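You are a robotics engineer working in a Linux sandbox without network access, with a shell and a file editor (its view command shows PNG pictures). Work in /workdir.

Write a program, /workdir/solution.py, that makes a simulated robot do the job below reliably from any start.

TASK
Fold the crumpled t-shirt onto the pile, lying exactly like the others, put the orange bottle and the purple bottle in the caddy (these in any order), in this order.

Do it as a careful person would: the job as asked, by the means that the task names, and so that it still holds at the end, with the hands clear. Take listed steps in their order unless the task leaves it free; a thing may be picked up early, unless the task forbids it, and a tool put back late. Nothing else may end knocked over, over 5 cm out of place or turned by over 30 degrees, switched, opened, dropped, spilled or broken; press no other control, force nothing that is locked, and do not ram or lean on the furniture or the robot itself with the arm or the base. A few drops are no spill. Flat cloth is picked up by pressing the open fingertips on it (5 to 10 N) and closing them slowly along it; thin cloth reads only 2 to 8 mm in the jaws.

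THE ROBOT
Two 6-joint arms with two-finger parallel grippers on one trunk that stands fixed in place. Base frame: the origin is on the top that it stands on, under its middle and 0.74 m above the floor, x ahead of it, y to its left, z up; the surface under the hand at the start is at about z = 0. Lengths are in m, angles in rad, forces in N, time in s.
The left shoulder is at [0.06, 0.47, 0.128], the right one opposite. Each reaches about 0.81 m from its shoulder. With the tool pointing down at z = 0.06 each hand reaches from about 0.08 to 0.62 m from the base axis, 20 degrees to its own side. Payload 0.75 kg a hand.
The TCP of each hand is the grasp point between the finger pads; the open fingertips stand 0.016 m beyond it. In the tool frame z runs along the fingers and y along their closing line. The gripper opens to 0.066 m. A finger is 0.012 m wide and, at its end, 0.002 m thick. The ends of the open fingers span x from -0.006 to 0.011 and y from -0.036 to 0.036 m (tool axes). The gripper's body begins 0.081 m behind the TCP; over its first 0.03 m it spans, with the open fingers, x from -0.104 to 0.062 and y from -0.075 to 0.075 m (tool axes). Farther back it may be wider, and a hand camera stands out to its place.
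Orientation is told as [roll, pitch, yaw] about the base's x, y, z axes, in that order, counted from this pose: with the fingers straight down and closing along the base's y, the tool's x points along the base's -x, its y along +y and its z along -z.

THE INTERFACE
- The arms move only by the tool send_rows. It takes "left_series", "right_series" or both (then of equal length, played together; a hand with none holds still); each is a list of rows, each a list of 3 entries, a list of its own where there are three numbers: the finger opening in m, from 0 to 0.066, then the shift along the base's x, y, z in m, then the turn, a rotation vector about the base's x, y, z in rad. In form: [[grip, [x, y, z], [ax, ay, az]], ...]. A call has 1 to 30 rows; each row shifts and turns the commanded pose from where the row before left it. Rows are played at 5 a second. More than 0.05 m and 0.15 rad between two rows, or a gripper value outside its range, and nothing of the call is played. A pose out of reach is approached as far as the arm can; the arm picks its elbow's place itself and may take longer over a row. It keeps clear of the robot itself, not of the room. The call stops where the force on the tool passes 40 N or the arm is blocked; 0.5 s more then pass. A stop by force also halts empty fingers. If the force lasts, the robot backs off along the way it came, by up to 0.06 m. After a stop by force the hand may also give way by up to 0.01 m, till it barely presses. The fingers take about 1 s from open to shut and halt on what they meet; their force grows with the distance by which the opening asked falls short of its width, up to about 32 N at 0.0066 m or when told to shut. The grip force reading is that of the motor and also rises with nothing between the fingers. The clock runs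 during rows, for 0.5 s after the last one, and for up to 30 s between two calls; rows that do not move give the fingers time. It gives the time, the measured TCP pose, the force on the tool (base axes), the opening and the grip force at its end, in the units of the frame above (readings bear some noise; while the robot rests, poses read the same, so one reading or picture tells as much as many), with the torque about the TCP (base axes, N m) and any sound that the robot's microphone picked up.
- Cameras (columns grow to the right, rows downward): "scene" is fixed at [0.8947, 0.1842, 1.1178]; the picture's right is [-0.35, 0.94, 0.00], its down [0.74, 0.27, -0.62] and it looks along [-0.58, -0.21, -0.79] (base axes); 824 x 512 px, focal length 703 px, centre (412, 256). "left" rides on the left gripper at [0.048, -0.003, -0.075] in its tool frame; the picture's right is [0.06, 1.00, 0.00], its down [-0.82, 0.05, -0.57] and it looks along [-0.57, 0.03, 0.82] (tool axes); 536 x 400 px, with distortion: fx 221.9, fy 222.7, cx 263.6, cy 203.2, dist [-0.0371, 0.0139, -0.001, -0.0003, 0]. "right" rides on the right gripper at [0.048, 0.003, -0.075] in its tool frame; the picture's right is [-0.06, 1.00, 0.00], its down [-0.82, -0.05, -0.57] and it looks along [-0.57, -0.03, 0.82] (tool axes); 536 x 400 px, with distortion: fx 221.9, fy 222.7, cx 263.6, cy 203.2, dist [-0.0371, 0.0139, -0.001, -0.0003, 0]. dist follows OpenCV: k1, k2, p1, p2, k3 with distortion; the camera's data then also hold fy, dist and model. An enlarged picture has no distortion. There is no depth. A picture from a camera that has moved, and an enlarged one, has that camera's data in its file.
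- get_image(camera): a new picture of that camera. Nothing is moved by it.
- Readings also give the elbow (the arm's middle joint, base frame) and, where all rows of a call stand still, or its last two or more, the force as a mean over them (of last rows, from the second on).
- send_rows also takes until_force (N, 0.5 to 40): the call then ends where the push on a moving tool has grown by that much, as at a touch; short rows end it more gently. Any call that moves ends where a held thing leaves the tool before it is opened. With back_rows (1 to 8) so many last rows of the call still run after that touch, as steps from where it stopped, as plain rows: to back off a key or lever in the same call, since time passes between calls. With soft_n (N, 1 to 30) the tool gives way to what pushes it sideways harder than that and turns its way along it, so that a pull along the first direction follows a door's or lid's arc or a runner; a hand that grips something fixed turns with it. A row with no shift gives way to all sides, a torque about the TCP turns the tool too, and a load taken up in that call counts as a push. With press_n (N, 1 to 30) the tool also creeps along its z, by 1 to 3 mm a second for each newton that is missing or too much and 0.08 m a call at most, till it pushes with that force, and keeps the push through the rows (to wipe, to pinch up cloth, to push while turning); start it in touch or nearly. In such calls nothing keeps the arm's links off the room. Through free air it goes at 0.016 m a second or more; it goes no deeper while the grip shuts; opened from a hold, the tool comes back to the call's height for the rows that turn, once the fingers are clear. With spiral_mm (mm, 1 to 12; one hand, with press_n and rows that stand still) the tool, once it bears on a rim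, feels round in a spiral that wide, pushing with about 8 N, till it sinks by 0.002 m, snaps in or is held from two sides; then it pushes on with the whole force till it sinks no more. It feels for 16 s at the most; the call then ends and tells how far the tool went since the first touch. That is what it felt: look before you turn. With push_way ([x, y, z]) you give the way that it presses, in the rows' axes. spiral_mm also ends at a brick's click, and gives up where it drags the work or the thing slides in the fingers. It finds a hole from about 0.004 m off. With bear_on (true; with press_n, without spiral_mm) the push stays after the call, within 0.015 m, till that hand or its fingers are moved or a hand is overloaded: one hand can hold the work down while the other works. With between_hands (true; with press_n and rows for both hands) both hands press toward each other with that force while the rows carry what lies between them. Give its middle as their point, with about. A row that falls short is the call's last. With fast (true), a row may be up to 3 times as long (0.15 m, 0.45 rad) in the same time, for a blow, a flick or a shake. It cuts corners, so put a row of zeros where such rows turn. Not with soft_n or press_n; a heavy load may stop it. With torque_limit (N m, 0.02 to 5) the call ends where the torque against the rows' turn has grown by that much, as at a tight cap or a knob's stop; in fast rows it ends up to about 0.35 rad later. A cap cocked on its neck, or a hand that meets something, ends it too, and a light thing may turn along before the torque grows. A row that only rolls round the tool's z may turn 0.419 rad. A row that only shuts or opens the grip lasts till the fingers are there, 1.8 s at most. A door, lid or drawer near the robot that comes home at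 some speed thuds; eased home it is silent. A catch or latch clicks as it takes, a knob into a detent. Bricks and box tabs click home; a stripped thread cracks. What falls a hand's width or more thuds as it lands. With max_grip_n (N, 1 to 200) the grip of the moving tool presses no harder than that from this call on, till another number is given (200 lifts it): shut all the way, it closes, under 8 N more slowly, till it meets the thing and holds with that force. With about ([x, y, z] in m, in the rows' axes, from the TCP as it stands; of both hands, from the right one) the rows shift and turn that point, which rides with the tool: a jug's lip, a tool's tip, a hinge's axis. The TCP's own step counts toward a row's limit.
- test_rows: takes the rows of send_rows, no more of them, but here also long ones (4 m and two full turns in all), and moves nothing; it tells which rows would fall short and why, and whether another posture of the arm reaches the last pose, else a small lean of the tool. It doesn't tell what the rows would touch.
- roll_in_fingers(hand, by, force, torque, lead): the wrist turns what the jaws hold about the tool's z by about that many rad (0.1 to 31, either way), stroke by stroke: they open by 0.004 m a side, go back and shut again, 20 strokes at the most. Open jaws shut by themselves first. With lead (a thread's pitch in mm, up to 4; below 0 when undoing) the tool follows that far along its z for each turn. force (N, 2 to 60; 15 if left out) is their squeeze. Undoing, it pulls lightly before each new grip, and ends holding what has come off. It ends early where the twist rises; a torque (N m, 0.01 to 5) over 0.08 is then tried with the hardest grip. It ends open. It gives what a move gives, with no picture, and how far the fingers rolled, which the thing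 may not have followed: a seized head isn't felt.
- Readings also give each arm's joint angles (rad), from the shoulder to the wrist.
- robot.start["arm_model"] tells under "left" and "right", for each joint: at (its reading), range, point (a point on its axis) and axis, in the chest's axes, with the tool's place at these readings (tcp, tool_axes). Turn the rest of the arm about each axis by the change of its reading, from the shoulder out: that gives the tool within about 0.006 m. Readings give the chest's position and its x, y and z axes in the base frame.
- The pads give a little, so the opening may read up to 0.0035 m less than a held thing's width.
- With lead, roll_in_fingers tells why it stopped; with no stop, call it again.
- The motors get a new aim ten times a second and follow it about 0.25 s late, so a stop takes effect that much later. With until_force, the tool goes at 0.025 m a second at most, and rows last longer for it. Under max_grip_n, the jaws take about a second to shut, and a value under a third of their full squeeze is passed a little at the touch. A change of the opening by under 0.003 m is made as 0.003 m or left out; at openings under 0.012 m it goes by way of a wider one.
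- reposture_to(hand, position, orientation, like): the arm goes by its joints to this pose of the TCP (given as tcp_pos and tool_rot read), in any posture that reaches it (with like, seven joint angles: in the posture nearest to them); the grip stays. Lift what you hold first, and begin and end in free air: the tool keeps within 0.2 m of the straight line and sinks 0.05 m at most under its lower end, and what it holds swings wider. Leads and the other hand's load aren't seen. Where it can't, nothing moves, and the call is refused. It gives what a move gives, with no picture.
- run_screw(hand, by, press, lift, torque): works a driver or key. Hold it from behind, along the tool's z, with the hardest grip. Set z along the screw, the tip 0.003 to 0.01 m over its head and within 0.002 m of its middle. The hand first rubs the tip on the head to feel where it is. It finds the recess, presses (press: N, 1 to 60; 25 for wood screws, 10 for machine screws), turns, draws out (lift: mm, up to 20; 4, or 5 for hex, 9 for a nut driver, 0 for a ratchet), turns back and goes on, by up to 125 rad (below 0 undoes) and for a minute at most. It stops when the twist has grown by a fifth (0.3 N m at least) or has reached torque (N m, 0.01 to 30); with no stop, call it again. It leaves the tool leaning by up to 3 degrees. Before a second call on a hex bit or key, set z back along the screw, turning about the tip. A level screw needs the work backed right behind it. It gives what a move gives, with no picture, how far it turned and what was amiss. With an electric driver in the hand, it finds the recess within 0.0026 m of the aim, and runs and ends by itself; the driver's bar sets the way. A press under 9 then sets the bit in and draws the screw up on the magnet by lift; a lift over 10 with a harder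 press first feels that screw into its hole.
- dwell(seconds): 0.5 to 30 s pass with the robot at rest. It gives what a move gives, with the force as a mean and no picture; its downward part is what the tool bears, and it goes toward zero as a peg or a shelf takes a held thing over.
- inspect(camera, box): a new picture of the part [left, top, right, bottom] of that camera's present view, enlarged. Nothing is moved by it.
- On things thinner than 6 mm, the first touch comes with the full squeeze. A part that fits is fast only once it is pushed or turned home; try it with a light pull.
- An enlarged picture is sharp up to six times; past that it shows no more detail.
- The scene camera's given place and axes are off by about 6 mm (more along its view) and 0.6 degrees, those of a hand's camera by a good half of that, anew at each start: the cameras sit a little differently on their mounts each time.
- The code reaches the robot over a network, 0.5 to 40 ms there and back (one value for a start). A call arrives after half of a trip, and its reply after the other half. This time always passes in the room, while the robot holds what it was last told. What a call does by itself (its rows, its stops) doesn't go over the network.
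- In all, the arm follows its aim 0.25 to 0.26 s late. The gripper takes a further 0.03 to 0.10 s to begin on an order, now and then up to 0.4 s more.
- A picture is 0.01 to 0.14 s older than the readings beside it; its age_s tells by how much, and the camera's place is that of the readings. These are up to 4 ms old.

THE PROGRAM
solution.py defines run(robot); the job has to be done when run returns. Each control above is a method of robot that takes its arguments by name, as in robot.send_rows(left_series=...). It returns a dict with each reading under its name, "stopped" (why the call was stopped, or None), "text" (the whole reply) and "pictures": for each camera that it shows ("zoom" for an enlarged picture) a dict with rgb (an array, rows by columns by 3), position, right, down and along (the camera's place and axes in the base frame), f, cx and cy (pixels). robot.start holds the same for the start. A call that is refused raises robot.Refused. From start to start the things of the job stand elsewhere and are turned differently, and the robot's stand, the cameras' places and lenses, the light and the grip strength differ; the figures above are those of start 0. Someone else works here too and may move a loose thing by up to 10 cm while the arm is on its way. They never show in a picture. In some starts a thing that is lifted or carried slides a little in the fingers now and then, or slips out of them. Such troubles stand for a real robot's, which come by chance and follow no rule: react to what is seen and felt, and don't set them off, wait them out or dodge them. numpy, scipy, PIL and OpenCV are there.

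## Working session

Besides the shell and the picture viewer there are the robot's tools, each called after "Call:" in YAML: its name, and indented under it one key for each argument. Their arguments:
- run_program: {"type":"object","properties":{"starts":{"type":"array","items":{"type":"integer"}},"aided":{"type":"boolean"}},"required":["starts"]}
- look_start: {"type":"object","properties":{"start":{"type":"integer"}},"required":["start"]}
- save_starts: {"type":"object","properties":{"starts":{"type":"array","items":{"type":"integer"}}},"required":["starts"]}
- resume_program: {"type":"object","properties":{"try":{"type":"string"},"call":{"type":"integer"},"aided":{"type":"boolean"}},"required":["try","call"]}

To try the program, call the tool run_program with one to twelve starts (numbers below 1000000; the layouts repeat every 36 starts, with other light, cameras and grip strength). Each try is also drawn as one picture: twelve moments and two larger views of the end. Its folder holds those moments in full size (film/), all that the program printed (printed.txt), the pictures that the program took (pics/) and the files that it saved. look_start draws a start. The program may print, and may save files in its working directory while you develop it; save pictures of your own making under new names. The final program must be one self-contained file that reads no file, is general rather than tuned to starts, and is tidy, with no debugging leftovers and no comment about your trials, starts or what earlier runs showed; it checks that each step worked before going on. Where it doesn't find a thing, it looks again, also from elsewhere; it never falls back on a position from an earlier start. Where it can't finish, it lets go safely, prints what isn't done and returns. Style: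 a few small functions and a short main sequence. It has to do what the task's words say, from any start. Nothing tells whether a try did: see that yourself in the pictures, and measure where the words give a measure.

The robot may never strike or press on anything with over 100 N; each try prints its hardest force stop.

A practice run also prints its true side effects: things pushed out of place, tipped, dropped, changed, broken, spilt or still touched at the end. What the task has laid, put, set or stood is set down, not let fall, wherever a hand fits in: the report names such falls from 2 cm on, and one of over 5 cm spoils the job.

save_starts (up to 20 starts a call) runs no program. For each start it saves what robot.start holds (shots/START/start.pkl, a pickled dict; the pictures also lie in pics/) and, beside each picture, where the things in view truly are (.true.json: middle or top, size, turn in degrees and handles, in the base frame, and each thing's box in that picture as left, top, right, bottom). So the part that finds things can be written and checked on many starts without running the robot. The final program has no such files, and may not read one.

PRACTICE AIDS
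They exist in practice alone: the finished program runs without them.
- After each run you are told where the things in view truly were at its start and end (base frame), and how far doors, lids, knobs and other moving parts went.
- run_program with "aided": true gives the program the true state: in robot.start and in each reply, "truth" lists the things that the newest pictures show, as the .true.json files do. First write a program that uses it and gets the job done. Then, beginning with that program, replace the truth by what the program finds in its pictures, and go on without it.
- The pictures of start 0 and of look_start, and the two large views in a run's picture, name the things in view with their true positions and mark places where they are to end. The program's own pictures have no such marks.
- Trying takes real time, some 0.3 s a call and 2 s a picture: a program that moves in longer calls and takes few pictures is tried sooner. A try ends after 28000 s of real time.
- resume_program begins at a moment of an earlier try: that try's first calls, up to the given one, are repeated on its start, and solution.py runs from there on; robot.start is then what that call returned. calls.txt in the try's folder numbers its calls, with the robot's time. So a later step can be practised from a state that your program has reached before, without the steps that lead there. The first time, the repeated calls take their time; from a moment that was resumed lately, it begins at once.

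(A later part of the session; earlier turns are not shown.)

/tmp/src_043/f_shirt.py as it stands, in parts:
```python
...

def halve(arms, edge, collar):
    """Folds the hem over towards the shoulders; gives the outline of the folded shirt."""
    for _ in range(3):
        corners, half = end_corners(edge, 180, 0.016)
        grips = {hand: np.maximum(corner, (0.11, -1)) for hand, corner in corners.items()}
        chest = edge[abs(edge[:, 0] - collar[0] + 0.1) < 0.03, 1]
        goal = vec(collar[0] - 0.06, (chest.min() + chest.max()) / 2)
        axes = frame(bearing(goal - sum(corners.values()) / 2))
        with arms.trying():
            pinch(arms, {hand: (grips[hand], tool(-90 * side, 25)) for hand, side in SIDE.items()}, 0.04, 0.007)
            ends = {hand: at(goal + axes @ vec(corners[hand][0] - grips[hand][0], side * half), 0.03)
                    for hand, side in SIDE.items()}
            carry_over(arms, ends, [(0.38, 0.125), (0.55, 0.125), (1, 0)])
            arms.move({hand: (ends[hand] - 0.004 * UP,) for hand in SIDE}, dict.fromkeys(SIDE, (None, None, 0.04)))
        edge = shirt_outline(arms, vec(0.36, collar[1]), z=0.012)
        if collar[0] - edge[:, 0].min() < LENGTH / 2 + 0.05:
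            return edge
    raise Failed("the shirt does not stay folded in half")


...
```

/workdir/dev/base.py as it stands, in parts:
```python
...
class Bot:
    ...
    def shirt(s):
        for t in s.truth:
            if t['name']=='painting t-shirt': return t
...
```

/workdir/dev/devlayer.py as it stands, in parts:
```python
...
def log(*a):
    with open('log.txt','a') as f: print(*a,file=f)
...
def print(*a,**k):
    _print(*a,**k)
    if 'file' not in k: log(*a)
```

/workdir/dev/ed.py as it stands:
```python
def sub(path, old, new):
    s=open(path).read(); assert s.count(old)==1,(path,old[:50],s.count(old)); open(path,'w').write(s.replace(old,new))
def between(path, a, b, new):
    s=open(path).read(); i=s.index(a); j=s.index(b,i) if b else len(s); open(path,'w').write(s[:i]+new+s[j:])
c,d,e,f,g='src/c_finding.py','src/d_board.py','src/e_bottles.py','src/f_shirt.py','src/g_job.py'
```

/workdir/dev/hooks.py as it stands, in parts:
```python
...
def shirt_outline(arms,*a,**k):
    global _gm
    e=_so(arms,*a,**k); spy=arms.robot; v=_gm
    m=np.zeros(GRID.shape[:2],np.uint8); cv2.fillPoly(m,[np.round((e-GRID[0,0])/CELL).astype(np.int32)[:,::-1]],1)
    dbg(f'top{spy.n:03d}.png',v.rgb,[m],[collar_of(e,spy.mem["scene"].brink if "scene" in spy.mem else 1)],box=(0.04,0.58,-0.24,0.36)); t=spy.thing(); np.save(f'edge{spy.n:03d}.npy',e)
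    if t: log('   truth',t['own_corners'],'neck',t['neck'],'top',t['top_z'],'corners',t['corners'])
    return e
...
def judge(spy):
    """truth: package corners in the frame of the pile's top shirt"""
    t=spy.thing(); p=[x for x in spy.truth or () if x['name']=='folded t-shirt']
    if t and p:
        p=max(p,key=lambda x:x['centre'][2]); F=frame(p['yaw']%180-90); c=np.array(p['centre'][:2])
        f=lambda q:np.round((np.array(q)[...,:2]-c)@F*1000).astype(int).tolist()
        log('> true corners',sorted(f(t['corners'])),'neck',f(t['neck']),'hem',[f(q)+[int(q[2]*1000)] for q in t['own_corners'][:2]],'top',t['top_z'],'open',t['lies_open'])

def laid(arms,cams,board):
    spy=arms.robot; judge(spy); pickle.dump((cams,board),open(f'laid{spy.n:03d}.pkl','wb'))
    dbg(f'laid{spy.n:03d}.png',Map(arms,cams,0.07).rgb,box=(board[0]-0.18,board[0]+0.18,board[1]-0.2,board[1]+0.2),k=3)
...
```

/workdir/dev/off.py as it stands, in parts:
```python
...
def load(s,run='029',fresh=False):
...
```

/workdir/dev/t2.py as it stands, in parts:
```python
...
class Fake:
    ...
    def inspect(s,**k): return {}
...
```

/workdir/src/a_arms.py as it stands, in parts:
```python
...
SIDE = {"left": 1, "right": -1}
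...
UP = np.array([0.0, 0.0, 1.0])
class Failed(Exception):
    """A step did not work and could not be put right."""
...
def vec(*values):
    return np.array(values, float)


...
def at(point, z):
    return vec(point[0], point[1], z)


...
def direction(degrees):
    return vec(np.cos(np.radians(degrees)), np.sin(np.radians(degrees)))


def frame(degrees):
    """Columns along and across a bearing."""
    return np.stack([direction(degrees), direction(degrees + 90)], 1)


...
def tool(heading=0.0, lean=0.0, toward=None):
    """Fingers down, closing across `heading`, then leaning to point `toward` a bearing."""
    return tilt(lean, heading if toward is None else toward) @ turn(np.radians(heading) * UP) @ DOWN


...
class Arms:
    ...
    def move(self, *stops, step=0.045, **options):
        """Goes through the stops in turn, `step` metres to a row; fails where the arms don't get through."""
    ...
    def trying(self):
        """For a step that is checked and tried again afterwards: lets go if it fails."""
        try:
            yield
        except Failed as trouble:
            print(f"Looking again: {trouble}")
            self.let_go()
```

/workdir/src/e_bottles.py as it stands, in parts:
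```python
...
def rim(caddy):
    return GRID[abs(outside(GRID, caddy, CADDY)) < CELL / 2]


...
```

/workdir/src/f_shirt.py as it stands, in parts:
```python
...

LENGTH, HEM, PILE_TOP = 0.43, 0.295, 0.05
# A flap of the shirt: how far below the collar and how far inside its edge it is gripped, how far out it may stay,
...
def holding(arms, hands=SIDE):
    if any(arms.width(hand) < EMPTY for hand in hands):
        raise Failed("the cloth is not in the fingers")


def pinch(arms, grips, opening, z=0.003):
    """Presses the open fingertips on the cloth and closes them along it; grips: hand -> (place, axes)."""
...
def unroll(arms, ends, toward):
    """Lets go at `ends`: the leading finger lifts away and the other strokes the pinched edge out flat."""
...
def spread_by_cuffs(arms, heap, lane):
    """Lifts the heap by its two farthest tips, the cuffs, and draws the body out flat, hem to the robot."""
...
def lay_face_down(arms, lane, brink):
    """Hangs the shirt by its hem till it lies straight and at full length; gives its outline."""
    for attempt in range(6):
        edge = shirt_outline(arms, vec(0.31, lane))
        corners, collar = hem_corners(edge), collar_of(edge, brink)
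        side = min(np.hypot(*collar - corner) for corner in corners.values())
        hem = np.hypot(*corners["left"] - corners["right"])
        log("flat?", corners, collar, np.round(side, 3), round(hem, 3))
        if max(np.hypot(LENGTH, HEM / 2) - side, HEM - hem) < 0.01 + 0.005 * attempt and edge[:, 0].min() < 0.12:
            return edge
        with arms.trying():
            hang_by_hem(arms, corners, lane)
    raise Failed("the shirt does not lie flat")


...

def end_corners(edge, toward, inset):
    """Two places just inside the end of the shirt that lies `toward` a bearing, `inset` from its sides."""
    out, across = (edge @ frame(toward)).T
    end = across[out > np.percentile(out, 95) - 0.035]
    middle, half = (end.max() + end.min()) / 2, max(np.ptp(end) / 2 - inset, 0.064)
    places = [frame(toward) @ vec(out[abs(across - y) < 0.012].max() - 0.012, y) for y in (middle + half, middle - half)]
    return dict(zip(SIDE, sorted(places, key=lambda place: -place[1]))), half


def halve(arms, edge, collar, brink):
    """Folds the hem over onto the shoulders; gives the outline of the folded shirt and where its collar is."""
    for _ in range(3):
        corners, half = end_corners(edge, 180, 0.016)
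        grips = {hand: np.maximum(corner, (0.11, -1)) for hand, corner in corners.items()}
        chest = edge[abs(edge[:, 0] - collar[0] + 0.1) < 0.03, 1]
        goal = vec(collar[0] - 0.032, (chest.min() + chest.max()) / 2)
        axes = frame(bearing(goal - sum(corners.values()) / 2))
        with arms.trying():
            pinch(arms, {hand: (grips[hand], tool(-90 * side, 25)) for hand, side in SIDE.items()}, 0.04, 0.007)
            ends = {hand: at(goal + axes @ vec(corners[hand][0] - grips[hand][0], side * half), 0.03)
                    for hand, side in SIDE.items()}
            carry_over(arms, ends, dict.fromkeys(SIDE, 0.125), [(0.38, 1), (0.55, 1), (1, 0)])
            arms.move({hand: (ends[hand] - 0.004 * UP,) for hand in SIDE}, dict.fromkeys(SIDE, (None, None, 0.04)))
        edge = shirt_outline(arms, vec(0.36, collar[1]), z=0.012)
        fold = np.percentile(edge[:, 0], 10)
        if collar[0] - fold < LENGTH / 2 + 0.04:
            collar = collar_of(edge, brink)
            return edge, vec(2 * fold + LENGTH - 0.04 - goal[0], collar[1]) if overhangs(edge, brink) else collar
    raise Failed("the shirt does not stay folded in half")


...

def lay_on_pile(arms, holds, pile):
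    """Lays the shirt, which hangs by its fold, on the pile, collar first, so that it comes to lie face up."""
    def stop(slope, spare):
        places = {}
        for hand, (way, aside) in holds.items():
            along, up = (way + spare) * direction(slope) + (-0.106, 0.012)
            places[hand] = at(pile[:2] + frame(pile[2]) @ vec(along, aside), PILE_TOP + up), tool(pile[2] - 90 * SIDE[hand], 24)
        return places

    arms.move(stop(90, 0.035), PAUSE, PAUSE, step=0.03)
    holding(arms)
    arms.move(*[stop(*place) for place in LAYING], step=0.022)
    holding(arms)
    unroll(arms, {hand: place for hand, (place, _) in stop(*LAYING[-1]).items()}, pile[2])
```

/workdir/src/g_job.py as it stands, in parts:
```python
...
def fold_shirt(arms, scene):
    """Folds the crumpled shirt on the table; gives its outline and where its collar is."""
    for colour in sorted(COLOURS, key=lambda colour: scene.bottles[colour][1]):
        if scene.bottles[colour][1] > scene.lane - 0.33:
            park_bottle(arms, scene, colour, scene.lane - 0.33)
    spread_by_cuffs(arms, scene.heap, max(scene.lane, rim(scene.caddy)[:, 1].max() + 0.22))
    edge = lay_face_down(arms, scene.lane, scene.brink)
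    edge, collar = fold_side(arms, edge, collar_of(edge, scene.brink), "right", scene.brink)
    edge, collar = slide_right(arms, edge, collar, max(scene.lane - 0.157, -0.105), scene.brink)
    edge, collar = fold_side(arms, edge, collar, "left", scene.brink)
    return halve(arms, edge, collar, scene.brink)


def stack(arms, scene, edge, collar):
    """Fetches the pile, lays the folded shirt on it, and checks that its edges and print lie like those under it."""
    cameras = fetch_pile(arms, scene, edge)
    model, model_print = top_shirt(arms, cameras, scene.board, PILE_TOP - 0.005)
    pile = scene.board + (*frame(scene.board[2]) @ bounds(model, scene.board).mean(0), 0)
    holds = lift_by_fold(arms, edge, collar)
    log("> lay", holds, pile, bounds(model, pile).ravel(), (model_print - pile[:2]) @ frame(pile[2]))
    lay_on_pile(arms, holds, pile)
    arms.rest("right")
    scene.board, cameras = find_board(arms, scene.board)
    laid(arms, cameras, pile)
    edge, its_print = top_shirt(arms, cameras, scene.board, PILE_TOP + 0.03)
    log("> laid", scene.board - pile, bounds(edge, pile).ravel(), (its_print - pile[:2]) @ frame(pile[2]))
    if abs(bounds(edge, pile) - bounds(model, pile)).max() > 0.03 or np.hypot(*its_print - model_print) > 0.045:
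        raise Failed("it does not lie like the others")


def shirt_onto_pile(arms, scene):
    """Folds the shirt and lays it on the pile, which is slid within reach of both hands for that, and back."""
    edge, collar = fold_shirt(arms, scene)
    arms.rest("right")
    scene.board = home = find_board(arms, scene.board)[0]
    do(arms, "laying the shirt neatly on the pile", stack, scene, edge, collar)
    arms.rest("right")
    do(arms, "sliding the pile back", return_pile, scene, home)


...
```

```bash
cd /workdir; ls runs/051_start141/film runs/051_start141 | head -50 | tr '\n' ' '; grep -n 'get_image' runs/051_start141/calls.txt | sed -n '50,62p' | tr '\n' ';'; ls runs/051_start141/pics | grep left.png | tail -8 | tr '\n' ' '
```

```text
runs/051_start141: calls.txt edge046.npy edge060.npy edge074.npy edge088.npy edge098.npy edge112.npy edge124.npy film film.png laid151.pkl laid151.png log.txt pics printed.txt solution.py st top046.png top060.png top074.png top088.png top098.png top112.png top124.png views.pkl  runs/051_start141/film: 00_0s.png 01_18s.png 02_49s.png 03_70s.png 04_93s.png 05_121s.png 06_143s.png 07_180s.png 08_220s.png 09_257s.png 10_319s.png 11_360s.png 137:137 201.4 s get_image;149:149 235.1 s get_image;151:151 236.8 s get_image;158:158 255.8 s get_image;160:160 257.4 s get_image;163:163 260.7 s get_image;165:165 263.5 s get_image;167:167 267.9 s get_image;169:169 269.1 s get_image;175:175 280.5 s get_image;181:181 289.5 s get_image;183:183 292.3 s get_image;185:185 294.8 s get_image;151_left.png 153_left.png 160_left.png 162_left.png 177_left.png 179_left.png 187_left.png 190_left.png 
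```

View /workdir/runs/051_start141/film.png

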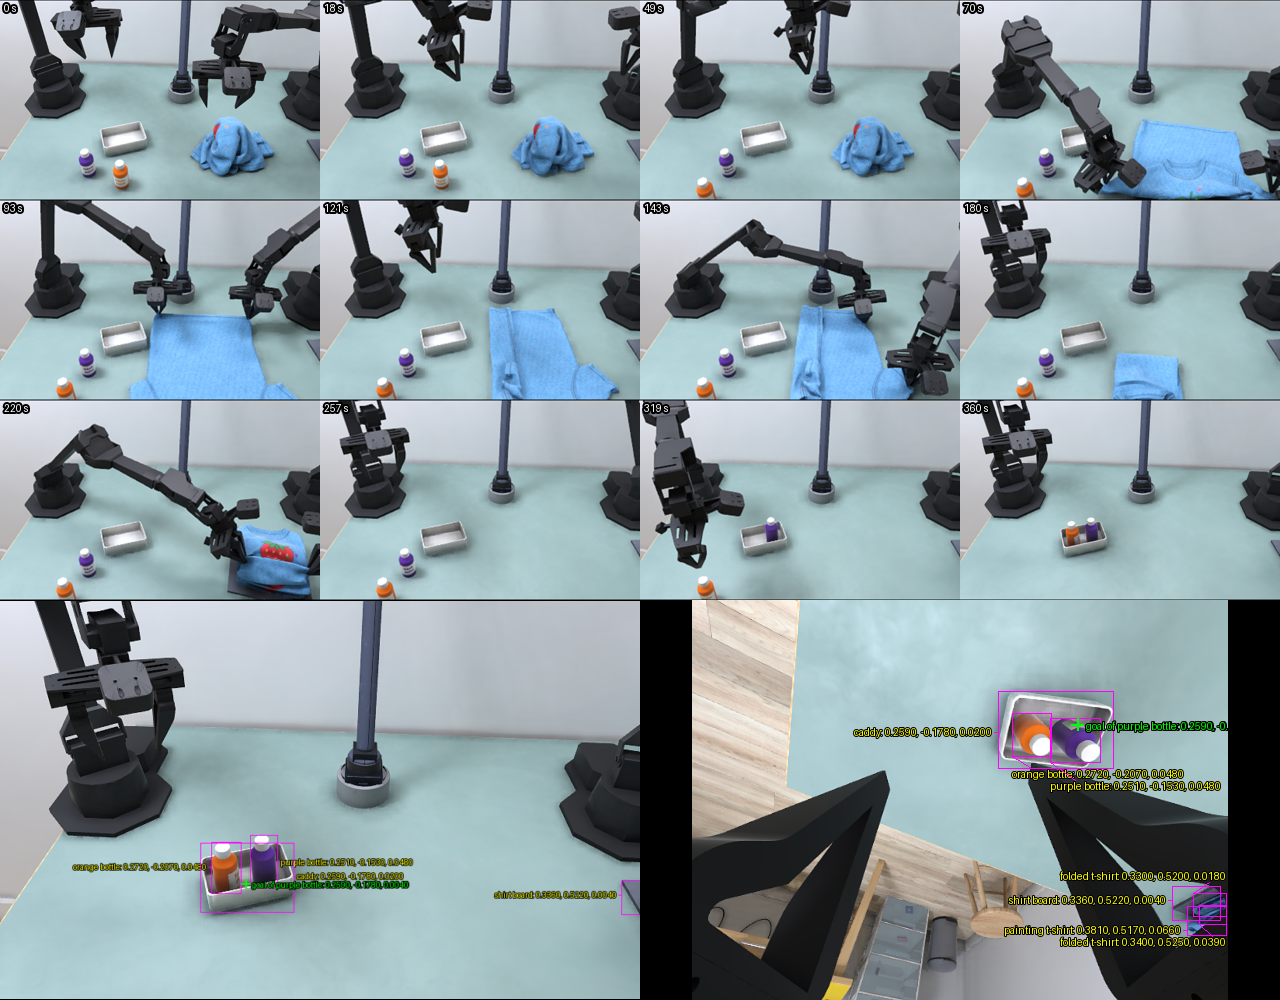

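```bash
cd /workdir; grep -h "stopped" runs/03[3-9]_start*/log.txt runs/04[0-8]_start*/log.txt runs/051_start*/log.txt | grep '^\[' | sed -E 's/^\[[0-9]+\] ([a-z_<>]+\.[a-z_<>]+):.*stopped.: .(stopped )?(in row [0-9]+ )?/\1 /; s/[0-9.]+ N/N/; s/; the commanded.*//' | cut -c1-110 | sort | uniq -c | sort -rn; grep -h "Looking again\|Not done" runs/04[0-8]_start*/printed.txt runs/051_start*/printed.txt | sed 's/in row [0-9]*//' | cut -c1-90 | sort | uniq -c | sort -rn; python3 - <<'E'
import glob,re,numpy as np
for d in sorted(glob.glob('/workdir/runs/04[03]_start*')+glob.glob('/workdir/runs/051_start*')):
    prev=''
    for l in open(d+'/log.txt'):
        if l.startswith('bottle'):
            a=np.array(re.findall(r'-?\d+\.\d*',l),float)
            if len(a)>=4 and np.hypot(*a[:2]-a[2:4])>0.03: print(d[14:],l.strip()[:80])
E
```

```text
      5 run.make_room (right hand): the held thing left the tool
      3 stow_bottle.carry_bottle (right hand): the held thing left the tool
      2 trying.let_go (right hand): the force on the tool changed by as much as was asked
      2 run.stow_bottle (right hand): the held thing left the tool
      2 halve.pinch (left hand): the force on the tool passed its limit at N (the readings are from after the stop)
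      1 stow_bottle.set_bottle_down (right hand): the held thing left the tool
      1 stow_bottle.set_bottle_down (right hand): the force on the tool passed its limit at N (the readings are from a
      1 shirt_onto_pile.rest (right hand): the force on the tool passed its limit at N (the readings are from after th
      1 run.fold_side (right hand): the force on the tool passed its limit at N (the readings are from after the stop)
      1 return_pile.push_board (left hand): the force on the tool passed its limit at N (the readings are from after t
      1 fold_over.unroll (left hand): the force on the tool passed its limit at N (the readings are from after the sto
      1 do.stow_bottle (right hand): the held thing left the tool
      1 carry_bottle.grip_bottle (right hand): the force on the tool passed its limit at N (the readings are from afte
      9 Looking again: the cloth can't be pinched up
      5 Looking again: a move was cut short (stopped  (right hand): the held thing left the tool; 
      4 Not done: folding the shirt onto the pile: the pile's board is not to be seen
      3 Not done: laying the shirt neatly on the pile: the pile's board is not to be seen
      3 Looking again: a move was cut short (stopped  (left hand): the force on the tool passed it
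      2 Looking again: the cloth is not in the fingers
      2 Looking again: the bottle is not in the fingers
      2 Looking again: a move was cut short (stopped  (right hand): the force on the tool passed i
      1 Not done: sliding the pile back: the pile is not back in its place
      1 Not done: putting the purple bottle in the caddy: the purple bottle does not get into the 
      1 Not done: putting the orange bottle in the caddy: the orange bottle does not get into the 
      1 Not done: laying the shirt neatly on the pile: the cloth can't be pinched up
      1 Not done: folding the shirt onto the pile: the shirt's left side does not stay folded in
      1 Not done: folding the shirt onto the pile: the shirt does not stay folded in half
      1 Not done: folding the shirt onto the pile: the pile does not slide within reach of both ha
      1 Not done: folding the shirt onto the pile: a move was cut short (stopped  (right hand): th
      1 Not done: folding the shirt onto the pile: a move was cut short (stopped  (left hand): the
      1 Looking again: the left hand does not get to its place
040_start6 bottle purple [ 0.247 -0.168] [ 0.263 -0.133]
040_start6 bottle orange [ 0.336 -0.056] [ 0.365 -0.04 ]
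040_start6 bottle orange [ 0.384 -0.072] [  0.323  -0.034 -29.624]
040_start6 bottle orange [ 0.267 -0.004] [ 0.356 -0.043 73.411]
```

```bash
cd /workdir; cat > /tmp/ed1.py <<'E'
exec(open('dev/ed.py').read())
sub(f,'''gives the outline of the folded shirt and where its collar is."""''','''gives the outline of the folded shirt."""''')
sub(f,'def halve(arms, edge, collar, brink):','def halve(arms, edge, collar):')
between(f,"            arms.move({hand: (ends[hand] - 0.004 * UP,)",'def lay_on_pile','''            if VARIANT:
                unroll(arms, ends, 0)
            else:
                arms.move({hand: (ends[hand] - 0.004 * UP,) for hand in SIDE}, dict.fromkeys(SIDE, (None, None, 0.04)))
        edge = shirt_outline(arms, vec(0.36, collar[1]), z=0.012)
        if collar[0] - np.percentile(edge[:, 0], 10) < LENGTH / 2 + 0.04:
            return edge
    raise Failed("the shirt does not stay folded in half")


def lift_by_fold(arms, edge):
    """Lifts the folded shirt by the corners of its fold; gives half the distance between the hands."""
    grips, half = end_corners(edge, 0.02)
    pinch(arms, {hand: (grips[hand], tool(-90 * side, 24)) for hand, side in SIDE.items()}, 0.045, 0.009)
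    arms.move(*[{hand: (at(grips[hand] + vec(ahead, 0), z),) for hand in SIDE}
                for ahead, z in ((0.025, 0.07), (0.07, 0.16), (0.12, 0.23), (0.13, PILE_TOP + 0.27))], step=0.03)
    holding(arms)
    return half


''')
between(f,'def lay_on_pile','    arms.move(stop(90, 0.035)','''def lay_on_pile(arms, half, pile):
    """Lays the shirt, which hangs by its fold, on the pile, collar first, so that it comes to lie face up."""
    def stop(slope, spare):
        along, up = (HANGING + spare) * direction(slope) + (-0.106, 0.012)
        return {hand: (at(pile[:2] + frame(pile[2]) @ vec(along, side * half), PILE_TOP + up), tool(pile[2] - 90 * side, 24))
                for hand, side in SIDE.items()}

''')
sub(f,'LENGTH, HEM, PILE_TOP = 0.43, 0.295, 0.05','LENGTH, HEM, HANGING, PILE_TOP = 0.43, 0.295, 0.203, 0.05')
between(f,'def end_corners','def halve','''def end_corners(edge, inset):
    """Two places just inside the shirt's near end, `inset` from its sides, and half the distance between them."""
    x, y = edge.T
    end = y[x < np.percentile(x, 5) + 0.035]
    half = max(np.ptp(end) / 2 - inset, 0.064)
    across = {hand: (end.max() + end.min()) / 2 + side * half for hand, side in SIDE.items()}
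    return {hand: vec(x[abs(y - across[hand]) < 0.012].min() + 0.012, across[hand]) for hand in SIDE}, half


''')
sub(f,'end_corners(edge, 180, 0.016)','end_corners(edge, 0.016)')
sub(g,'''    spread_by_cuffs(arms, scene.heap, max(scene.lane, rim(scene.caddy)[:, 1].max() + 0.22))
''','''    for _ in range(3):
        with arms.trying():
            spread_by_cuffs(arms, scene.heap, max(scene.lane, rim(scene.caddy)[:, 1].max() + 0.22))
            break
''')
sub(g,'return halve(arms, edge, collar, scene.brink)','return halve(arms, edge, collar)')
sub(g,'gives its outline and where its collar is','gives its outline')
sub(g,'def stack(arms, scene, edge, collar):','def stack(arms, scene, edge):')
sub(g,'holds = lift_by_fold(arms, edge, collar)\n    log("> lay", holds,','half = lift_by_fold(arms, edge)\n    log("> lay", VARIANT, half,')
sub(g,'lay_on_pile(arms, holds, pile)','lay_on_pile(arms, half, pile)')
sub(g,'edge, collar = fold_shirt(arms, scene)','edge = fold_shirt(arms, scene)')
sub(g,'stack, scene, edge, collar)','stack, scene, edge)')
sub('dev/hooks.py','    pass\n',"    global VARIANT; VARIANT=int(arms.robot.start['left_tcp_pos'][0]*1e4)%2\n")
sub('dev/hooks.py',"def laid(arms,cams,board):\n    spy=arms.robot; judge(spy);","def laid(arms,cams,board):\n    spy=arms.robot; judge(spy); spy.inspect(camera='scene',box=[400,250,824,512]);")
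E
python3 /tmp/ed1.py; ./mk2.sh dev/hooks.py dev/full.py; sed -n '/^def end_corners/,$p' src/f_shirt.py; python3 - <<'E'
import pickle
for s in range(36):
    print(s,int(pickle.load(open(f'/workdir/shots/{s}/start.pkl','rb'))['left_tcp_pos'][0]*1e4)%2,end='; ')
E
```

```text
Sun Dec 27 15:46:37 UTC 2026
def end_corners(edge, inset):
    """Two places just inside the shirt's near end, `inset` from its sides, and half the distance between them."""
    x, y = edge.T
    end = y[x < np.percentile(x, 5) + 0.035]
    half = max(np.ptp(end) / 2 - inset, 0.064)
    across = {hand: (end.max() + end.min()) / 2 + side * half for hand, side in SIDE.items()}
    return {hand: vec(x[abs(y - across[hand]) < 0.012].min() + 0.012, across[hand]) for hand in SIDE}, half


def halve(arms, edge, collar):
    """Folds the hem over onto the shoulders; gives the outline of the folded shirt."""
    for _ in range(3):
        corners, half = end_corners(edge, 0.016)
        grips = {hand: np.maximum(corner, (0.11, -1)) for hand, corner in corners.items()}
        chest = edge[abs(edge[:, 0] - collar[0] + 0.1) < 0.03, 1]
        goal = vec(collar[0] - 0.032, (chest.min() + chest.max()) / 2)
        axes = frame(bearing(goal - sum(corners.values()) / 2))
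        with arms.trying():
            pinch(arms, {hand: (grips[hand], tool(-90 * side, 25)) for hand, side in SIDE.items()}, 0.04, 0.007)
            ends = {hand: at(goal + axes @ vec(corners[hand][0] - grips[hand][0], side * half), 0.03)
                    for hand, side in SIDE.items()}
            carry_over(arms, ends, dict.fromkeys(SIDE, 0.125), [(0.38, 1), (0.55, 1), (1, 0)])
            if VARIANT:
                unroll(arms, ends, 0)
            else:
                arms.move({hand: (ends[hand] - 0.004 * UP,) for hand in SIDE}, dict.fromkeys(SIDE, (None, None, 0.04)))
        edge = shirt_outline(arms, vec(0.36, collar[1]), z=0.012)
        if collar[0] - np.percentile(edge[:, 0], 10) < LENGTH / 2 + 0.04:
            return edge
    raise Failed("the shirt does not stay folded in half")


def lift_by_fold(arms, edge):
    """Lifts the folded shirt by the corners of its fold; gives half the distance between the hands."""
    grips, half = end_corners(edge, 0.02)
    pinch(arms, {hand: (grips[hand], tool(-90 * side, 24)) for hand, side in SIDE.items()}, 0.045, 0.009)
    arms.move(*[{hand: (at(grips[hand] + vec(ahead, 0), z),) for hand in SIDE}
                for ahead, z in ((0.025, 0.07), (0.07, 0.16), (0.12, 0.23), (0.13, PILE_TOP + 0.27))], step=0.03)
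    holding(arms)
    return half


def lay_on_pile(arms, half, pile):
    """Lays the shirt, which hangs by its fold, on the pile, collar first, so that it comes to lie face up."""
    def stop(slope, spare):
        along, up = (HANGING + spare) * direction(slope) + (-0.106, 0.012)
        return {hand: (at(pile[:2] + frame(pile[2]) @ vec(along, side * half), PILE_TOP + up), tool(pile[2] - 90 * side, 24))
                for hand, side in SIDE.items()}

    arms.move(stop(90, 0.035), PAUSE, PAUSE, step=0.03)
    holding(arms)
    arms.move(*[stop(*place) for place in LAYING], step=0.022)
    holding(arms)
    unroll(arms, {hand: place for hand, (place, _) in stop(*LAYING[-1]).items()}, pile[2])
0 1; 1 1; 2 1; 3 0; 4 1; 5 0; 6 0; 7 1; 8 0; 9 1; 10 1; 11 0; 12 1; 13 1; 14 0; 15 0; 16 1; 17 1; 18 1; 19 1; 20 1; 21 0; 22 0; 23 0; 24 1; 25 1; 26 1; 27 0; 28 0; 29 0; 30 1; 31 0; 32 1; 33 1; 34 0; 35 1; 
```

```bash
cd /workdir; ls; wc -l src/*.py solution.py; cat mk2.sh; cat dev/hooks.py dev/full.py
```

```text
__pycache__
dev
last.sh
log.txt
ltop.sh
mk.sh
mk2.sh
pics
runs
shots
show.sh
solution.py
src
start0
tools_starts.py
view
   210 src/a_arms.py
   193 src/b_vision.py
   174 src/c_finding.py
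    80 src/d_board.py
   170 src/e_bottles.py
   238 src/f_shirt.py
    85 src/g_job.py
  1243 solution.py
  2393 total
#!/bin/bash
cd /workdir; cat src/*.py dev/devlayer.py "$@" > solution.py; python3 -m py_compile solution.py && date
_so=shirt_outline
def shirt_outline(arms,*a,**k):
    global _gm
    e=_so(arms,*a,**k); spy=arms.robot; v=_gm
    m=np.zeros(GRID.shape[:2],np.uint8); cv2.fillPoly(m,[np.round((e-GRID[0,0])/CELL).astype(np.int32)[:,::-1]],1)
    dbg(f'top{spy.n:03d}.png',v.rgb,[m],[collar_of(e,spy.mem["scene"].brink if "scene" in spy.mem else 1)],box=(0.04,0.58,-0.24,0.36)); t=spy.thing(); np.save(f'edge{spy.n:03d}.npy',e)
    if t: log('   truth',t['own_corners'],'neck',t['neck'],'top',t['top_z'],'corners',t['corners'])
    return e
_g=garments
def garments(v):
    global _gm
    _gm=v; return _g(v)
def judge(spy):
    """truth: package corners in the frame of the pile's top shirt"""
    t=spy.thing(); p=[x for x in spy.truth or () if x['name']=='folded t-shirt']
    if t and p:
        p=max(p,key=lambda x:x['centre'][2]); F=frame(p['yaw']%180-90); c=np.array(p['centre'][:2])
        f=lambda q:np.round((np.array(q)[...,:2]-c)@F*1000).astype(int).tolist()
        log('> true corners',sorted(f(t['corners'])),'neck',f(t['neck']),'hem',[f(q)+[int(q[2]*1000)] for q in t['own_corners'][:2]],'top',t['top_z'],'open',t['lies_open'])

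def laid(arms,cams,board):
    spy=arms.robot; judge(spy); spy.inspect(camera='scene',box=[400,250,824,512]); pickle.dump((cams,board),open(f'laid{spy.n:03d}.pkl','wb'))
    dbg(f'laid{spy.n:03d}.png',Map(arms,cams,0.07).rgb,box=(board[0]-0.18,board[0]+0.18,board[1]-0.2,board[1]+0.2),k=3)
_sv=survey
def survey(arms):
    cams=_sv(arms); pickle.dump((cams,[arms.robot.truth]+[arms.robot.start.get('truth')]),open('views.pkl','wb')); return cams
_si=Scene.__init__
def _init(self,arms):
    global VARIANT; VARIANT=int(arms.robot.start['left_tcp_pos'][0]*1e4)%2
    _si(self,arms); import types; arms.robot.mem['scene']=types.SimpleNamespace(); arms.robot.mem['scene'].__dict__.update(self.__dict__); del arms.robot.mem['scene'].room
    log('>',{k:v for k,v in self.__dict__.items() if k!='room'})
Scene.__init__=_init
_run=run; _ai=Arms.__init__
def _ainit(self,robot): _ai(self,robot); robot.arms=self
Arms.__init__=_ainit
def run(robot): _run(Spy(robot))
```

```bash
cd /workdir; cat src/a*.py src/b*.py
```

```text
"""Fold the crumpled t-shirt onto the pile, then stand the two bottles in the caddy.

All places are in the base frame, in metres; angles given to tool() are in degrees.
"""
from collections import namedtuple
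from contextlib import contextmanager, suppress

import cv2
import numpy as np
from scipy.ndimage import binary_fill_holes
from scipy.optimize import least_squares
from scipy.spatial.transform import Rotation

SIDE = {"left": 1, "right": -1}
SHOULDER = {hand: np.array([0.06, 0.47 * side, 0.128]) for hand, side in SIDE.items()}
UPPER_ARM, FOREARM, WRIST, TIP, REACH = 0.3058, 0.3, 0.2, 0.016, 0.787
OPEN, EMPTY = 0.066, 0.0012
DOWN = np.diag([-1.0, 1.0, -1.0])
UP = np.array([0.0, 0.0, 1.0])


class Failed(Exception):
    """A step did not work and could not be put right."""


# ---------------------------------------------------------------- geometry

def vec(*values):
    return np.array(values, float)


def unit(v):
    return np.asarray(v, float) / np.linalg.norm(v, axis=-1, keepdims=True)


def capped(v, length):
    return v * length / max(length, np.linalg.norm(v))


def at(point, z):
    return vec(point[0], point[1], z)


def bearing(v):
    return np.degrees(np.arctan2(v[1], v[0]))


def direction(degrees):
    return vec(np.cos(np.radians(degrees)), np.sin(np.radians(degrees)))


def frame(degrees):
    """Columns along and across a bearing."""
    return np.stack([direction(degrees), direction(degrees + 90)], 1)


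def turn(rotation_vector):
    return Rotation.from_rotvec(rotation_vector).as_matrix()


def turn_between(first, second):
    return Rotation.from_matrix(second @ first.T).as_rotvec()


def tilt(lean, toward):
    return turn(np.radians(lean) * at(direction(toward - 90), 0))


def tool(heading=0.0, lean=0.0, toward=None):
    """Fingers down, closing across `heading`, then leaning to point `toward` a bearing."""
    return tilt(lean, heading if toward is None else toward) @ turn(np.radians(heading) * UP) @ DOWN


def forearm(hand, tcp, axes):
    """Wrist centre, forearm direction and the reach that is left over."""
    wrist = tcp - WRIST * axes[:, 2]
    span = wrist - SHOULDER[hand]
    length, radius = np.linalg.norm(span), np.hypot(*span[:2])
    bend = (FOREARM ** 2 + length ** 2 - UPPER_ARM ** 2) / (2 * FOREARM * length)
    slope = np.arctan2(span[2], radius) - np.arccos(np.clip(bend, -1, 1))
    return wrist, at(span[:2] / radius * np.cos(slope), np.sin(slope)), UPPER_ARM + FOREARM - length


def reachable(hand, tip, axes):
    """`axes`, leaning away from the shoulder just as far as the arm needs to get to `tip`."""
    for lean in np.arange(0, 85, 0.5):
        leaning = tilt(lean, bearing(tip - SHOULDER[hand])) @ axes
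        _, along, spare = forearm(hand, tip - TIP * leaning[:, 2], leaning)
        if (spare > 0.02 and along @ leaning[:, 2] > np.cos(2.05)) or leaning[2, 2] > -0.2:
            break
    return leaning


def deflect(hand, tcp, axes, offsets):
    """Where the tool is when the six joints stand `offsets` off their readings."""
    wrist, along, _ = forearm(hand, tcp, axes)
    across = unit(np.cross(UP, wrist - SHOULDER[hand]))
    joints = [(SHOULDER[hand], UP), (SHOULDER[hand], across), (wrist - FOREARM * along, across),
              (wrist, along), (wrist, unit(np.cross(along, axes[:, 2]))), (wrist, axes[:, 2])]
    rotation, shift = np.eye(3), np.zeros(3)
    for (point, axis), offset in zip(joints, offsets):
        step = turn(axis * offset)
        shift = shift + rotation @ (point - step @ point)
        rotation = rotation @ step
    return rotation @ tcp + shift, rotation @ axes


# ---------------------------------------------------------------- the arms

class Arms:
    """Moves the fingertips to absolute poses, allowing for the calibrated joint offsets.

    Every move starts from the measured pose, so the lag of the soft joints never adds up."""

    def __init__(self, robot):
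        self.robot = robot
        self.reply = robot.start
        self.errors = {hand: np.zeros(12) for hand in SIDE}
        self.lens = {}
        self.grip = dict.fromkeys(SIDE, OPEN)
        self.aim = {hand: self.reading(hand)[1] for hand in SIDE}

    def reading(self, hand):
        axes = Rotation.from_euler("xyz", self.reply[hand + "_tool_rot"]).as_matrix() @ DOWN
        return np.array(self.reply[hand + "_tcp_pos"]), axes

    def fingertips(self, hand, tcp, axes):
        tcp, axes = deflect(hand, tcp, axes, self.errors[hand][:6])
        return tcp + TIP * axes[:, 2], axes

    def tip(self, hand):
        return self.fingertips(hand, *self.reading(hand))[0]

    def width(self, hand):
        return self.reply[hand + "_gripper_width"]

    def motor_pose(self, hand, tip, axes):
        """The pose that the motors report when the fingertips truly are at (tip, axes)."""
        pose = tip, axes
        for _ in range(5):
            true = self.fingertips(hand, *pose)
            pose = pose[0] + tip - true[0], turn(turn_between(true[1], axes)) @ pose[1]
        return pose

    def leg(self, poses, stop, step):
        """Rows from `poses`, which they update, to `stop`: hand -> (tip, axes, grip), None or left out to keep."""
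        ways = {}
        for hand, pose in poses.items():
            tip, axes, grip = (*stop.get(hand, ()), None, None, None)[:3]
            start = end = self.fingertips(hand, *pose)
            self.aim[hand] = self.aim[hand] if axes is None else axes
            if tip is not None:
                tip = SHOULDER[hand] + capped(tip - SHOULDER[hand], REACH)
                end = tip, reachable(hand, tip, self.aim[hand])
            ways[hand] = *start, end[0] - start[0], turn_between(start[1], end[1]), self.grip[hand]
            self.grip[hand] = self.grip[hand] if grip is None else grip
        count = int(max(max(np.linalg.norm(way[2]) / step, np.linalg.norm(way[3]) / 0.13) for way in ways.values())) + 1
        rows = {hand: [] for hand in poses}
        for hand, (tip, axes, shift, rotation, grip) in ways.items():
            for part in np.arange(1, count + 1) / count:
                old = poses[hand]
                if shift.any():
                    poses[hand] = self.motor_pose(hand, tip + shift * part, turn(rotation * part) @ axes)
                moved, turned = capped(poses[hand][0] - old[0], 0.049), capped(turn_between(old[1], poses[hand][1]), 0.149)
                poses[hand] = old[0] + moved, turn(turned) @ old[1]
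                opening = float(np.clip(grip + (self.grip[hand] - grip) * part, 0, OPEN))
                rows[hand].append([opening, moved.tolist(), turned.tolist()])
        return rows

    def move(self, *stops, step=0.045, **options):
        """Goes through the stops in turn, `step` metres to a row; fails where the arms don't get through."""
        poses = {hand: self.reading(hand) for hand in SIDE if any(hand in stop for stop in stops)}
        legs = [self.leg(poses, stop, step) for stop in stops if poses]
        rows = {hand + "_series": [row for leg in legs for row in leg[hand]] for hand in poses}
        for first in range(0, max(map(len, rows.values()), default=0), 30):
            self.reply = self.robot.send_rows(**{key: rows[key][first:first + 30] for key in rows}, **options)
            if self.reply["stopped"]:
                self.grip = {hand: self.grip[hand] and self.width(hand) for hand in SIDE}
                raise Failed(f"a move was cut short ({self.reply['stopped']})")
        for hand in poses:
            if np.linalg.norm(self.reading(hand)[0] - poses[hand][0]) > 0.06 and "press_n" not in options:
                raise Failed(f"the {hand} hand does not get to its place")

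    def rise(self, hands, z):
        """Takes the hands straight up to z, if they are lower."""
        self.move({hand: (at(self.tip(hand), z),) for hand in hands if self.tip(hand)[2] < z - 0.02})

    def rest(self, hand):
        """Takes a hand back to its own side, out of the other one's way."""
        self.rise([hand], 0.17)
        self.move({hand: (vec(0.28, 0.06 + 0.36 * SIDE[hand], 0.25), tool(-30 * SIDE[hand]), OPEN)})

    def let_go(self):
        """Lowers whatever is held till it rests, opens the hands and takes them up."""
        self.reply = self.robot.dwell(seconds=1)
        with suppress(Failed):
            self.move({hand: (np.minimum(self.tip(hand), (1, 1, 0.03)),) for hand in SIDE
                       if self.grip[hand] == 0 and self.width(hand) > EMPTY}, step=0.02, until_force=10)
        with suppress(Failed):
            self.move(dict.fromkeys(SIDE, (None, None, OPEN)))
            self.rise(SIDE, 0.17)

    @contextmanager
    def trying(self):
        """For a step that is checked and tried again afterwards: lets go if it fails."""
        try:
            yield
        except Failed as trouble:
            print(f"Looking again: {trouble}")
            self.let_go()


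# ---------------------------------------------------------------- cameras

CELL = 0.002
FLOOR = -0.74
GRID = np.stack(np.meshgrid(np.arange(-0.06, 0.66, CELL), np.arange(-0.66, 0.74, CELL), indexing="ij"), -1)
ERROR_SPREAD = np.repeat([0.02, 0.05, 0.006, 0.003], 3)


def camera_axes(camera):
    return np.stack([camera["right"], camera["down"], camera["along"]], 1)


def lens_matrix(camera):
    return np.array([[camera["f"], 0, camera["cx"]], [0, camera["fy"], camera["cy"]], [0, 0, 1]])


def snap(arms, hand):
    """A picture from a hand's camera, with the pose that the motors report."""
    camera = arms.robot.get_image(camera=hand)["pictures"][hand]
    return dict(camera, hand=hand, pose=arms.reading(hand))


def true_pose(camera, errors):
    """Place and axes of a hand's camera, given the joint offsets and the errors of its mount."""
    tcp, axes = camera["pose"]
    true_tcp, true_axes = deflect(camera["hand"], tcp, axes, errors[:6])
    return (true_tcp + true_axes @ (axes.T @ (camera["position"] - tcp) + errors[9:]),
            true_axes @ turn(errors[6:9]) @ axes.T @ camera_axes(camera))


def sight_lines(camera, pixels):
    """Unit rays through pixels, in the camera's axes."""
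    pixels = np.asarray(pixels, float).reshape(-1, 1, 2)
    flat = cv2.undistortPoints(pixels, lens_matrix(camera), np.asarray(camera["dist"], float))[:, 0]
    return unit(np.c_[flat, np.ones(len(flat))])


def morph(mask, operation, size):
    kernel = cv2.getStructuringElement(cv2.MORPH_ELLIPSE, (size, size))
    return cv2.morphologyEx(mask.astype(np.uint8), operation, kernel) > 0


def clear_of_fingers(cameras):
    """The pixels of a hand's camera that its open fingers leave free: the fingers are dark in every view."""
    brightest = np.sort([camera["rgb"].max(2) for camera in cameras], 0)[-2]
    return ~morph(brightest < 0.5 * np.median(brightest[:100]), cv2.MORPH_DILATE, 11)


def matched_rays(cameras, free):
    """Features seen in two of the pictures: rows of (first picture, second picture, ray, ray)."""
    sift, features = cv2.SIFT_create(contrastThreshold=0.015, enable_precise_upscale=True), []
    for camera in cameras:
        grey = cv2.cvtColor(camera["rgb"], cv2.COLOR_RGB2GRAY)
        points, descriptors = sift.detectAndCompute(grey, free[camera["hand"]].astype(np.uint8))
        features.append((sight_lines(camera, [point.pt for point in points]), descriptors))
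    return np.array([(i, j, *features[i][0][best.queryIdx], *features[j][0][best.trainIdx])
                     for i in range(len(cameras)) for j in range(i)
                     for best, second in cv2.BFMatcher().knnMatch(features[i][1], features[j][1], 2)
                     if best.distance < 0.75 * second.distance])


def calibrate(cameras, free):
    """The joint offsets and camera mounts under which the sight lines of matched features meet,
    those of the floor's features at the floor's height."""
    matches = matched_rays(cameras, free)
    first, second = matches[:, :2].astype(int).T
    spread = np.tile(ERROR_SPREAD, 2)

    def misses(errors):
        errors = dict(zip(SIDE, errors.reshape(2, -1)))
        places, axes = map(np.array, zip(*[true_pose(camera, errors[camera["hand"]]) for camera in cameras]))
        a = np.einsum("nij,nj->ni", axes[first], matches[:, 2:5])
        b = np.einsum("nij,nj->ni", axes[second], matches[:, 5:])
        across_a, across_b = (np.cross(places[second] - places[first], ray) for ray in (a, b))
        apart = (across_a * b).sum(1) / np.sqrt((across_a ** 2 + across_b ** 2).sum(1))
        on_floor = places[first] + a * ((FLOOR - places[first, 2]) / np.minimum(a[:, 2], -0.05))[:, None]
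        off_floor = (np.cross(unit(on_floor - places[second]), b) * unit(across_b)).sum(1) / np.sqrt(2)
        return cameras[0]["f"] * np.array([apart, off_floor])

    errors = np.zeros(24)
    for pixels in (12, 8, 5, 3, 2, 1.5, 1, 1, 1, 1):
        weights = 1 / (1 + np.cumsum(misses(errors) ** 2, 0) / pixels ** 2) / pixels
        errors = least_squares(lambda x: np.r_[(weights * misses(x)).ravel(), 1.5 * x / spread], errors,
                               x_scale=spread, max_nfev=3).x
    return dict(zip(SIDE, errors.reshape(2, -1)))


def chroma(rgb):
    """Red and blue against green, as logarithms: light and shade hardly change them."""
    logs = np.log(rgb.astype(np.float32) + 8)
    return logs[..., ::2] - logs[..., 1:2]


def from_above(arms, camera, z):
    """The picture redrawn on GRID for things at height z, and how steeply each cell is seen (0: not at all)."""
    place, axes = true_pose(camera, arms.errors[camera["hand"]])
    size = GRID.shape[1::-1]
    to_cell = np.array([[0, CELL, GRID[0, 0, 0] - place[0]], [CELL, 0, GRID[0, 0, 1] - place[1]], [0, 0, z - place[2]]])
    maps = cv2.initUndistortRectifyMap(lens_matrix(camera), np.asarray(camera["dist"], float),
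                                       np.linalg.inv(axes.T @ to_cell), np.eye(3), size, cv2.CV_32FC1)
    rays = unit(np.dstack([GRID - place[:2], np.full(GRID.shape[:2], z - place[2])]))
    free = cv2.remap(arms.lens[camera["hand"]]["free"].astype(np.uint8), *maps, cv2.INTER_NEAREST)
    rgb = cv2.remap(camera["rgb"], *maps, cv2.INTER_LINEAR, borderMode=cv2.BORDER_REPLICATE)
    return rgb, free * (rays @ axes[:, 2] > 0.45) * -rays[..., 2]


def table_tint(arms, cameras):
    """The commonest colour of the work area, which is the table's, as this camera shows it."""
    area = (GRID[..., 0] < 0.45) & (abs(GRID[..., 1]) < 0.5)
    views = [from_above(arms, camera, 0) for camera in cameras]
    colours = np.vstack([chroma(rgb[(steep > 0.6) & area & (rgb.max(2) > 80)]) for rgb, steep in views])
    tint = np.median(colours, 0)
    for radius in (0.15, 0.08):
        tint = np.median(colours[np.linalg.norm(colours - tint, axis=1) < radius], 0)
    return tint


class Map:
    """The table from above: each cell's colour against the table's, from the picture that sees it best."""

    def __init__(self, arms, cameras, z=0.005):
        views = [from_above(arms, camera, z) for camera in cameras]
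        steep = np.array([steep for _, steep in views])
        self.seen = steep.max(0) > 0
        best = steep.argmax(0)
        self.rgb = np.take_along_axis(np.array([rgb for rgb, _ in views]), best[None, ..., None], 0)[0]
        self.rgb[~self.seen] = 0
        tints = np.array([arms.lens[camera["hand"]]["tint"] for camera in cameras])
        self.red, self.blue = np.moveaxis(chroma(self.rgb) - tints[best], 2, 0)
        self.bright = self.rgb.max(2)

    def table(self):
        return (np.hypot(self.red, self.blue) < 0.08) & (self.bright > 60)

    def cloth(self):
        """Bluer than the table or, where the picture's blue or green is burnt out, less red than it."""
        burnt = (self.rgb[..., 1:] > 249).sum(2)
        return ((self.blue - self.red > 0.3) & (self.red < 0) | (self.red * burnt < -0.12)) & self.seen

    def board(self):
        return (self.red > 0.05) & (self.red < 0.2) & (self.blue > 0.055) & self.seen

    def white(self):
        return (self.red > 0.08) & (self.red < 0.23) & (abs(self.blue) < 0.08) & (self.bright > 100)

    def glare(self):
        return self.rgb[..., 0] > 249

    def orange(self):
        return (self.red > 0.33) & (self.blue < -0.5)

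    def purple(self):
        return (self.red > 0.35) & (self.blue > 0.5)

    def print_on_cloth(self):
        return (self.red > 0.6) & (self.blue > -0.35) & (self.blue < self.red - 0.4)


def votes(arms, cameras, z, test):
    """For each cell at height z, how many of the pictures pass a Map's test there, and how many show it."""
    views = [Map(arms, [camera], z) for camera in cameras]
    return sum(test(view) & view.seen for view in views), sum(view.seen for view in views)


def near(point, radius):
    return np.linalg.norm(GRID - point[:2], axis=2) < radius


def outside(points, pose, size):
    """How far points lie outside a rectangle of this size at pose (x, y, bearing); negative inside."""
    return (abs((points - pose[:2]) @ frame(pose[2])) - size / 2).max(-1)


def blobs(mask, least=0.0):
    """The connected parts of a mask with more than `least` square metres, largest first."""
    count, labels, stats, _ = cv2.connectedComponentsWithStats(mask.astype(np.uint8))
    areas = stats[:, cv2.CC_STAT_AREA] * CELL ** 2
    return [labels == k for k in sorted(range(1, count), key=lambda k: -areas[k]) if areas[k] > least]


def outline(mask):
    contours, _ = cv2.findContours(mask.astype(np.uint8), cv2.RETR_EXTERNAL, cv2.CHAIN_APPROX_NONE)
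    cells = max(contours, key=len)[:, 0]
    return GRID[cells[:, 1], cells[:, 0]]


def garments(view):
    """Masks of the blue shirts in a map, their prints included."""
    cloth = morph(view.cloth(), cv2.MORPH_OPEN, 3)
    cloth |= view.print_on_cloth() & morph(cloth, cv2.MORPH_DILATE, 31)
    return [binary_fill_holes(blob) for blob in blobs(morph(cloth, cv2.MORPH_CLOSE, 5), 0.008)]
```

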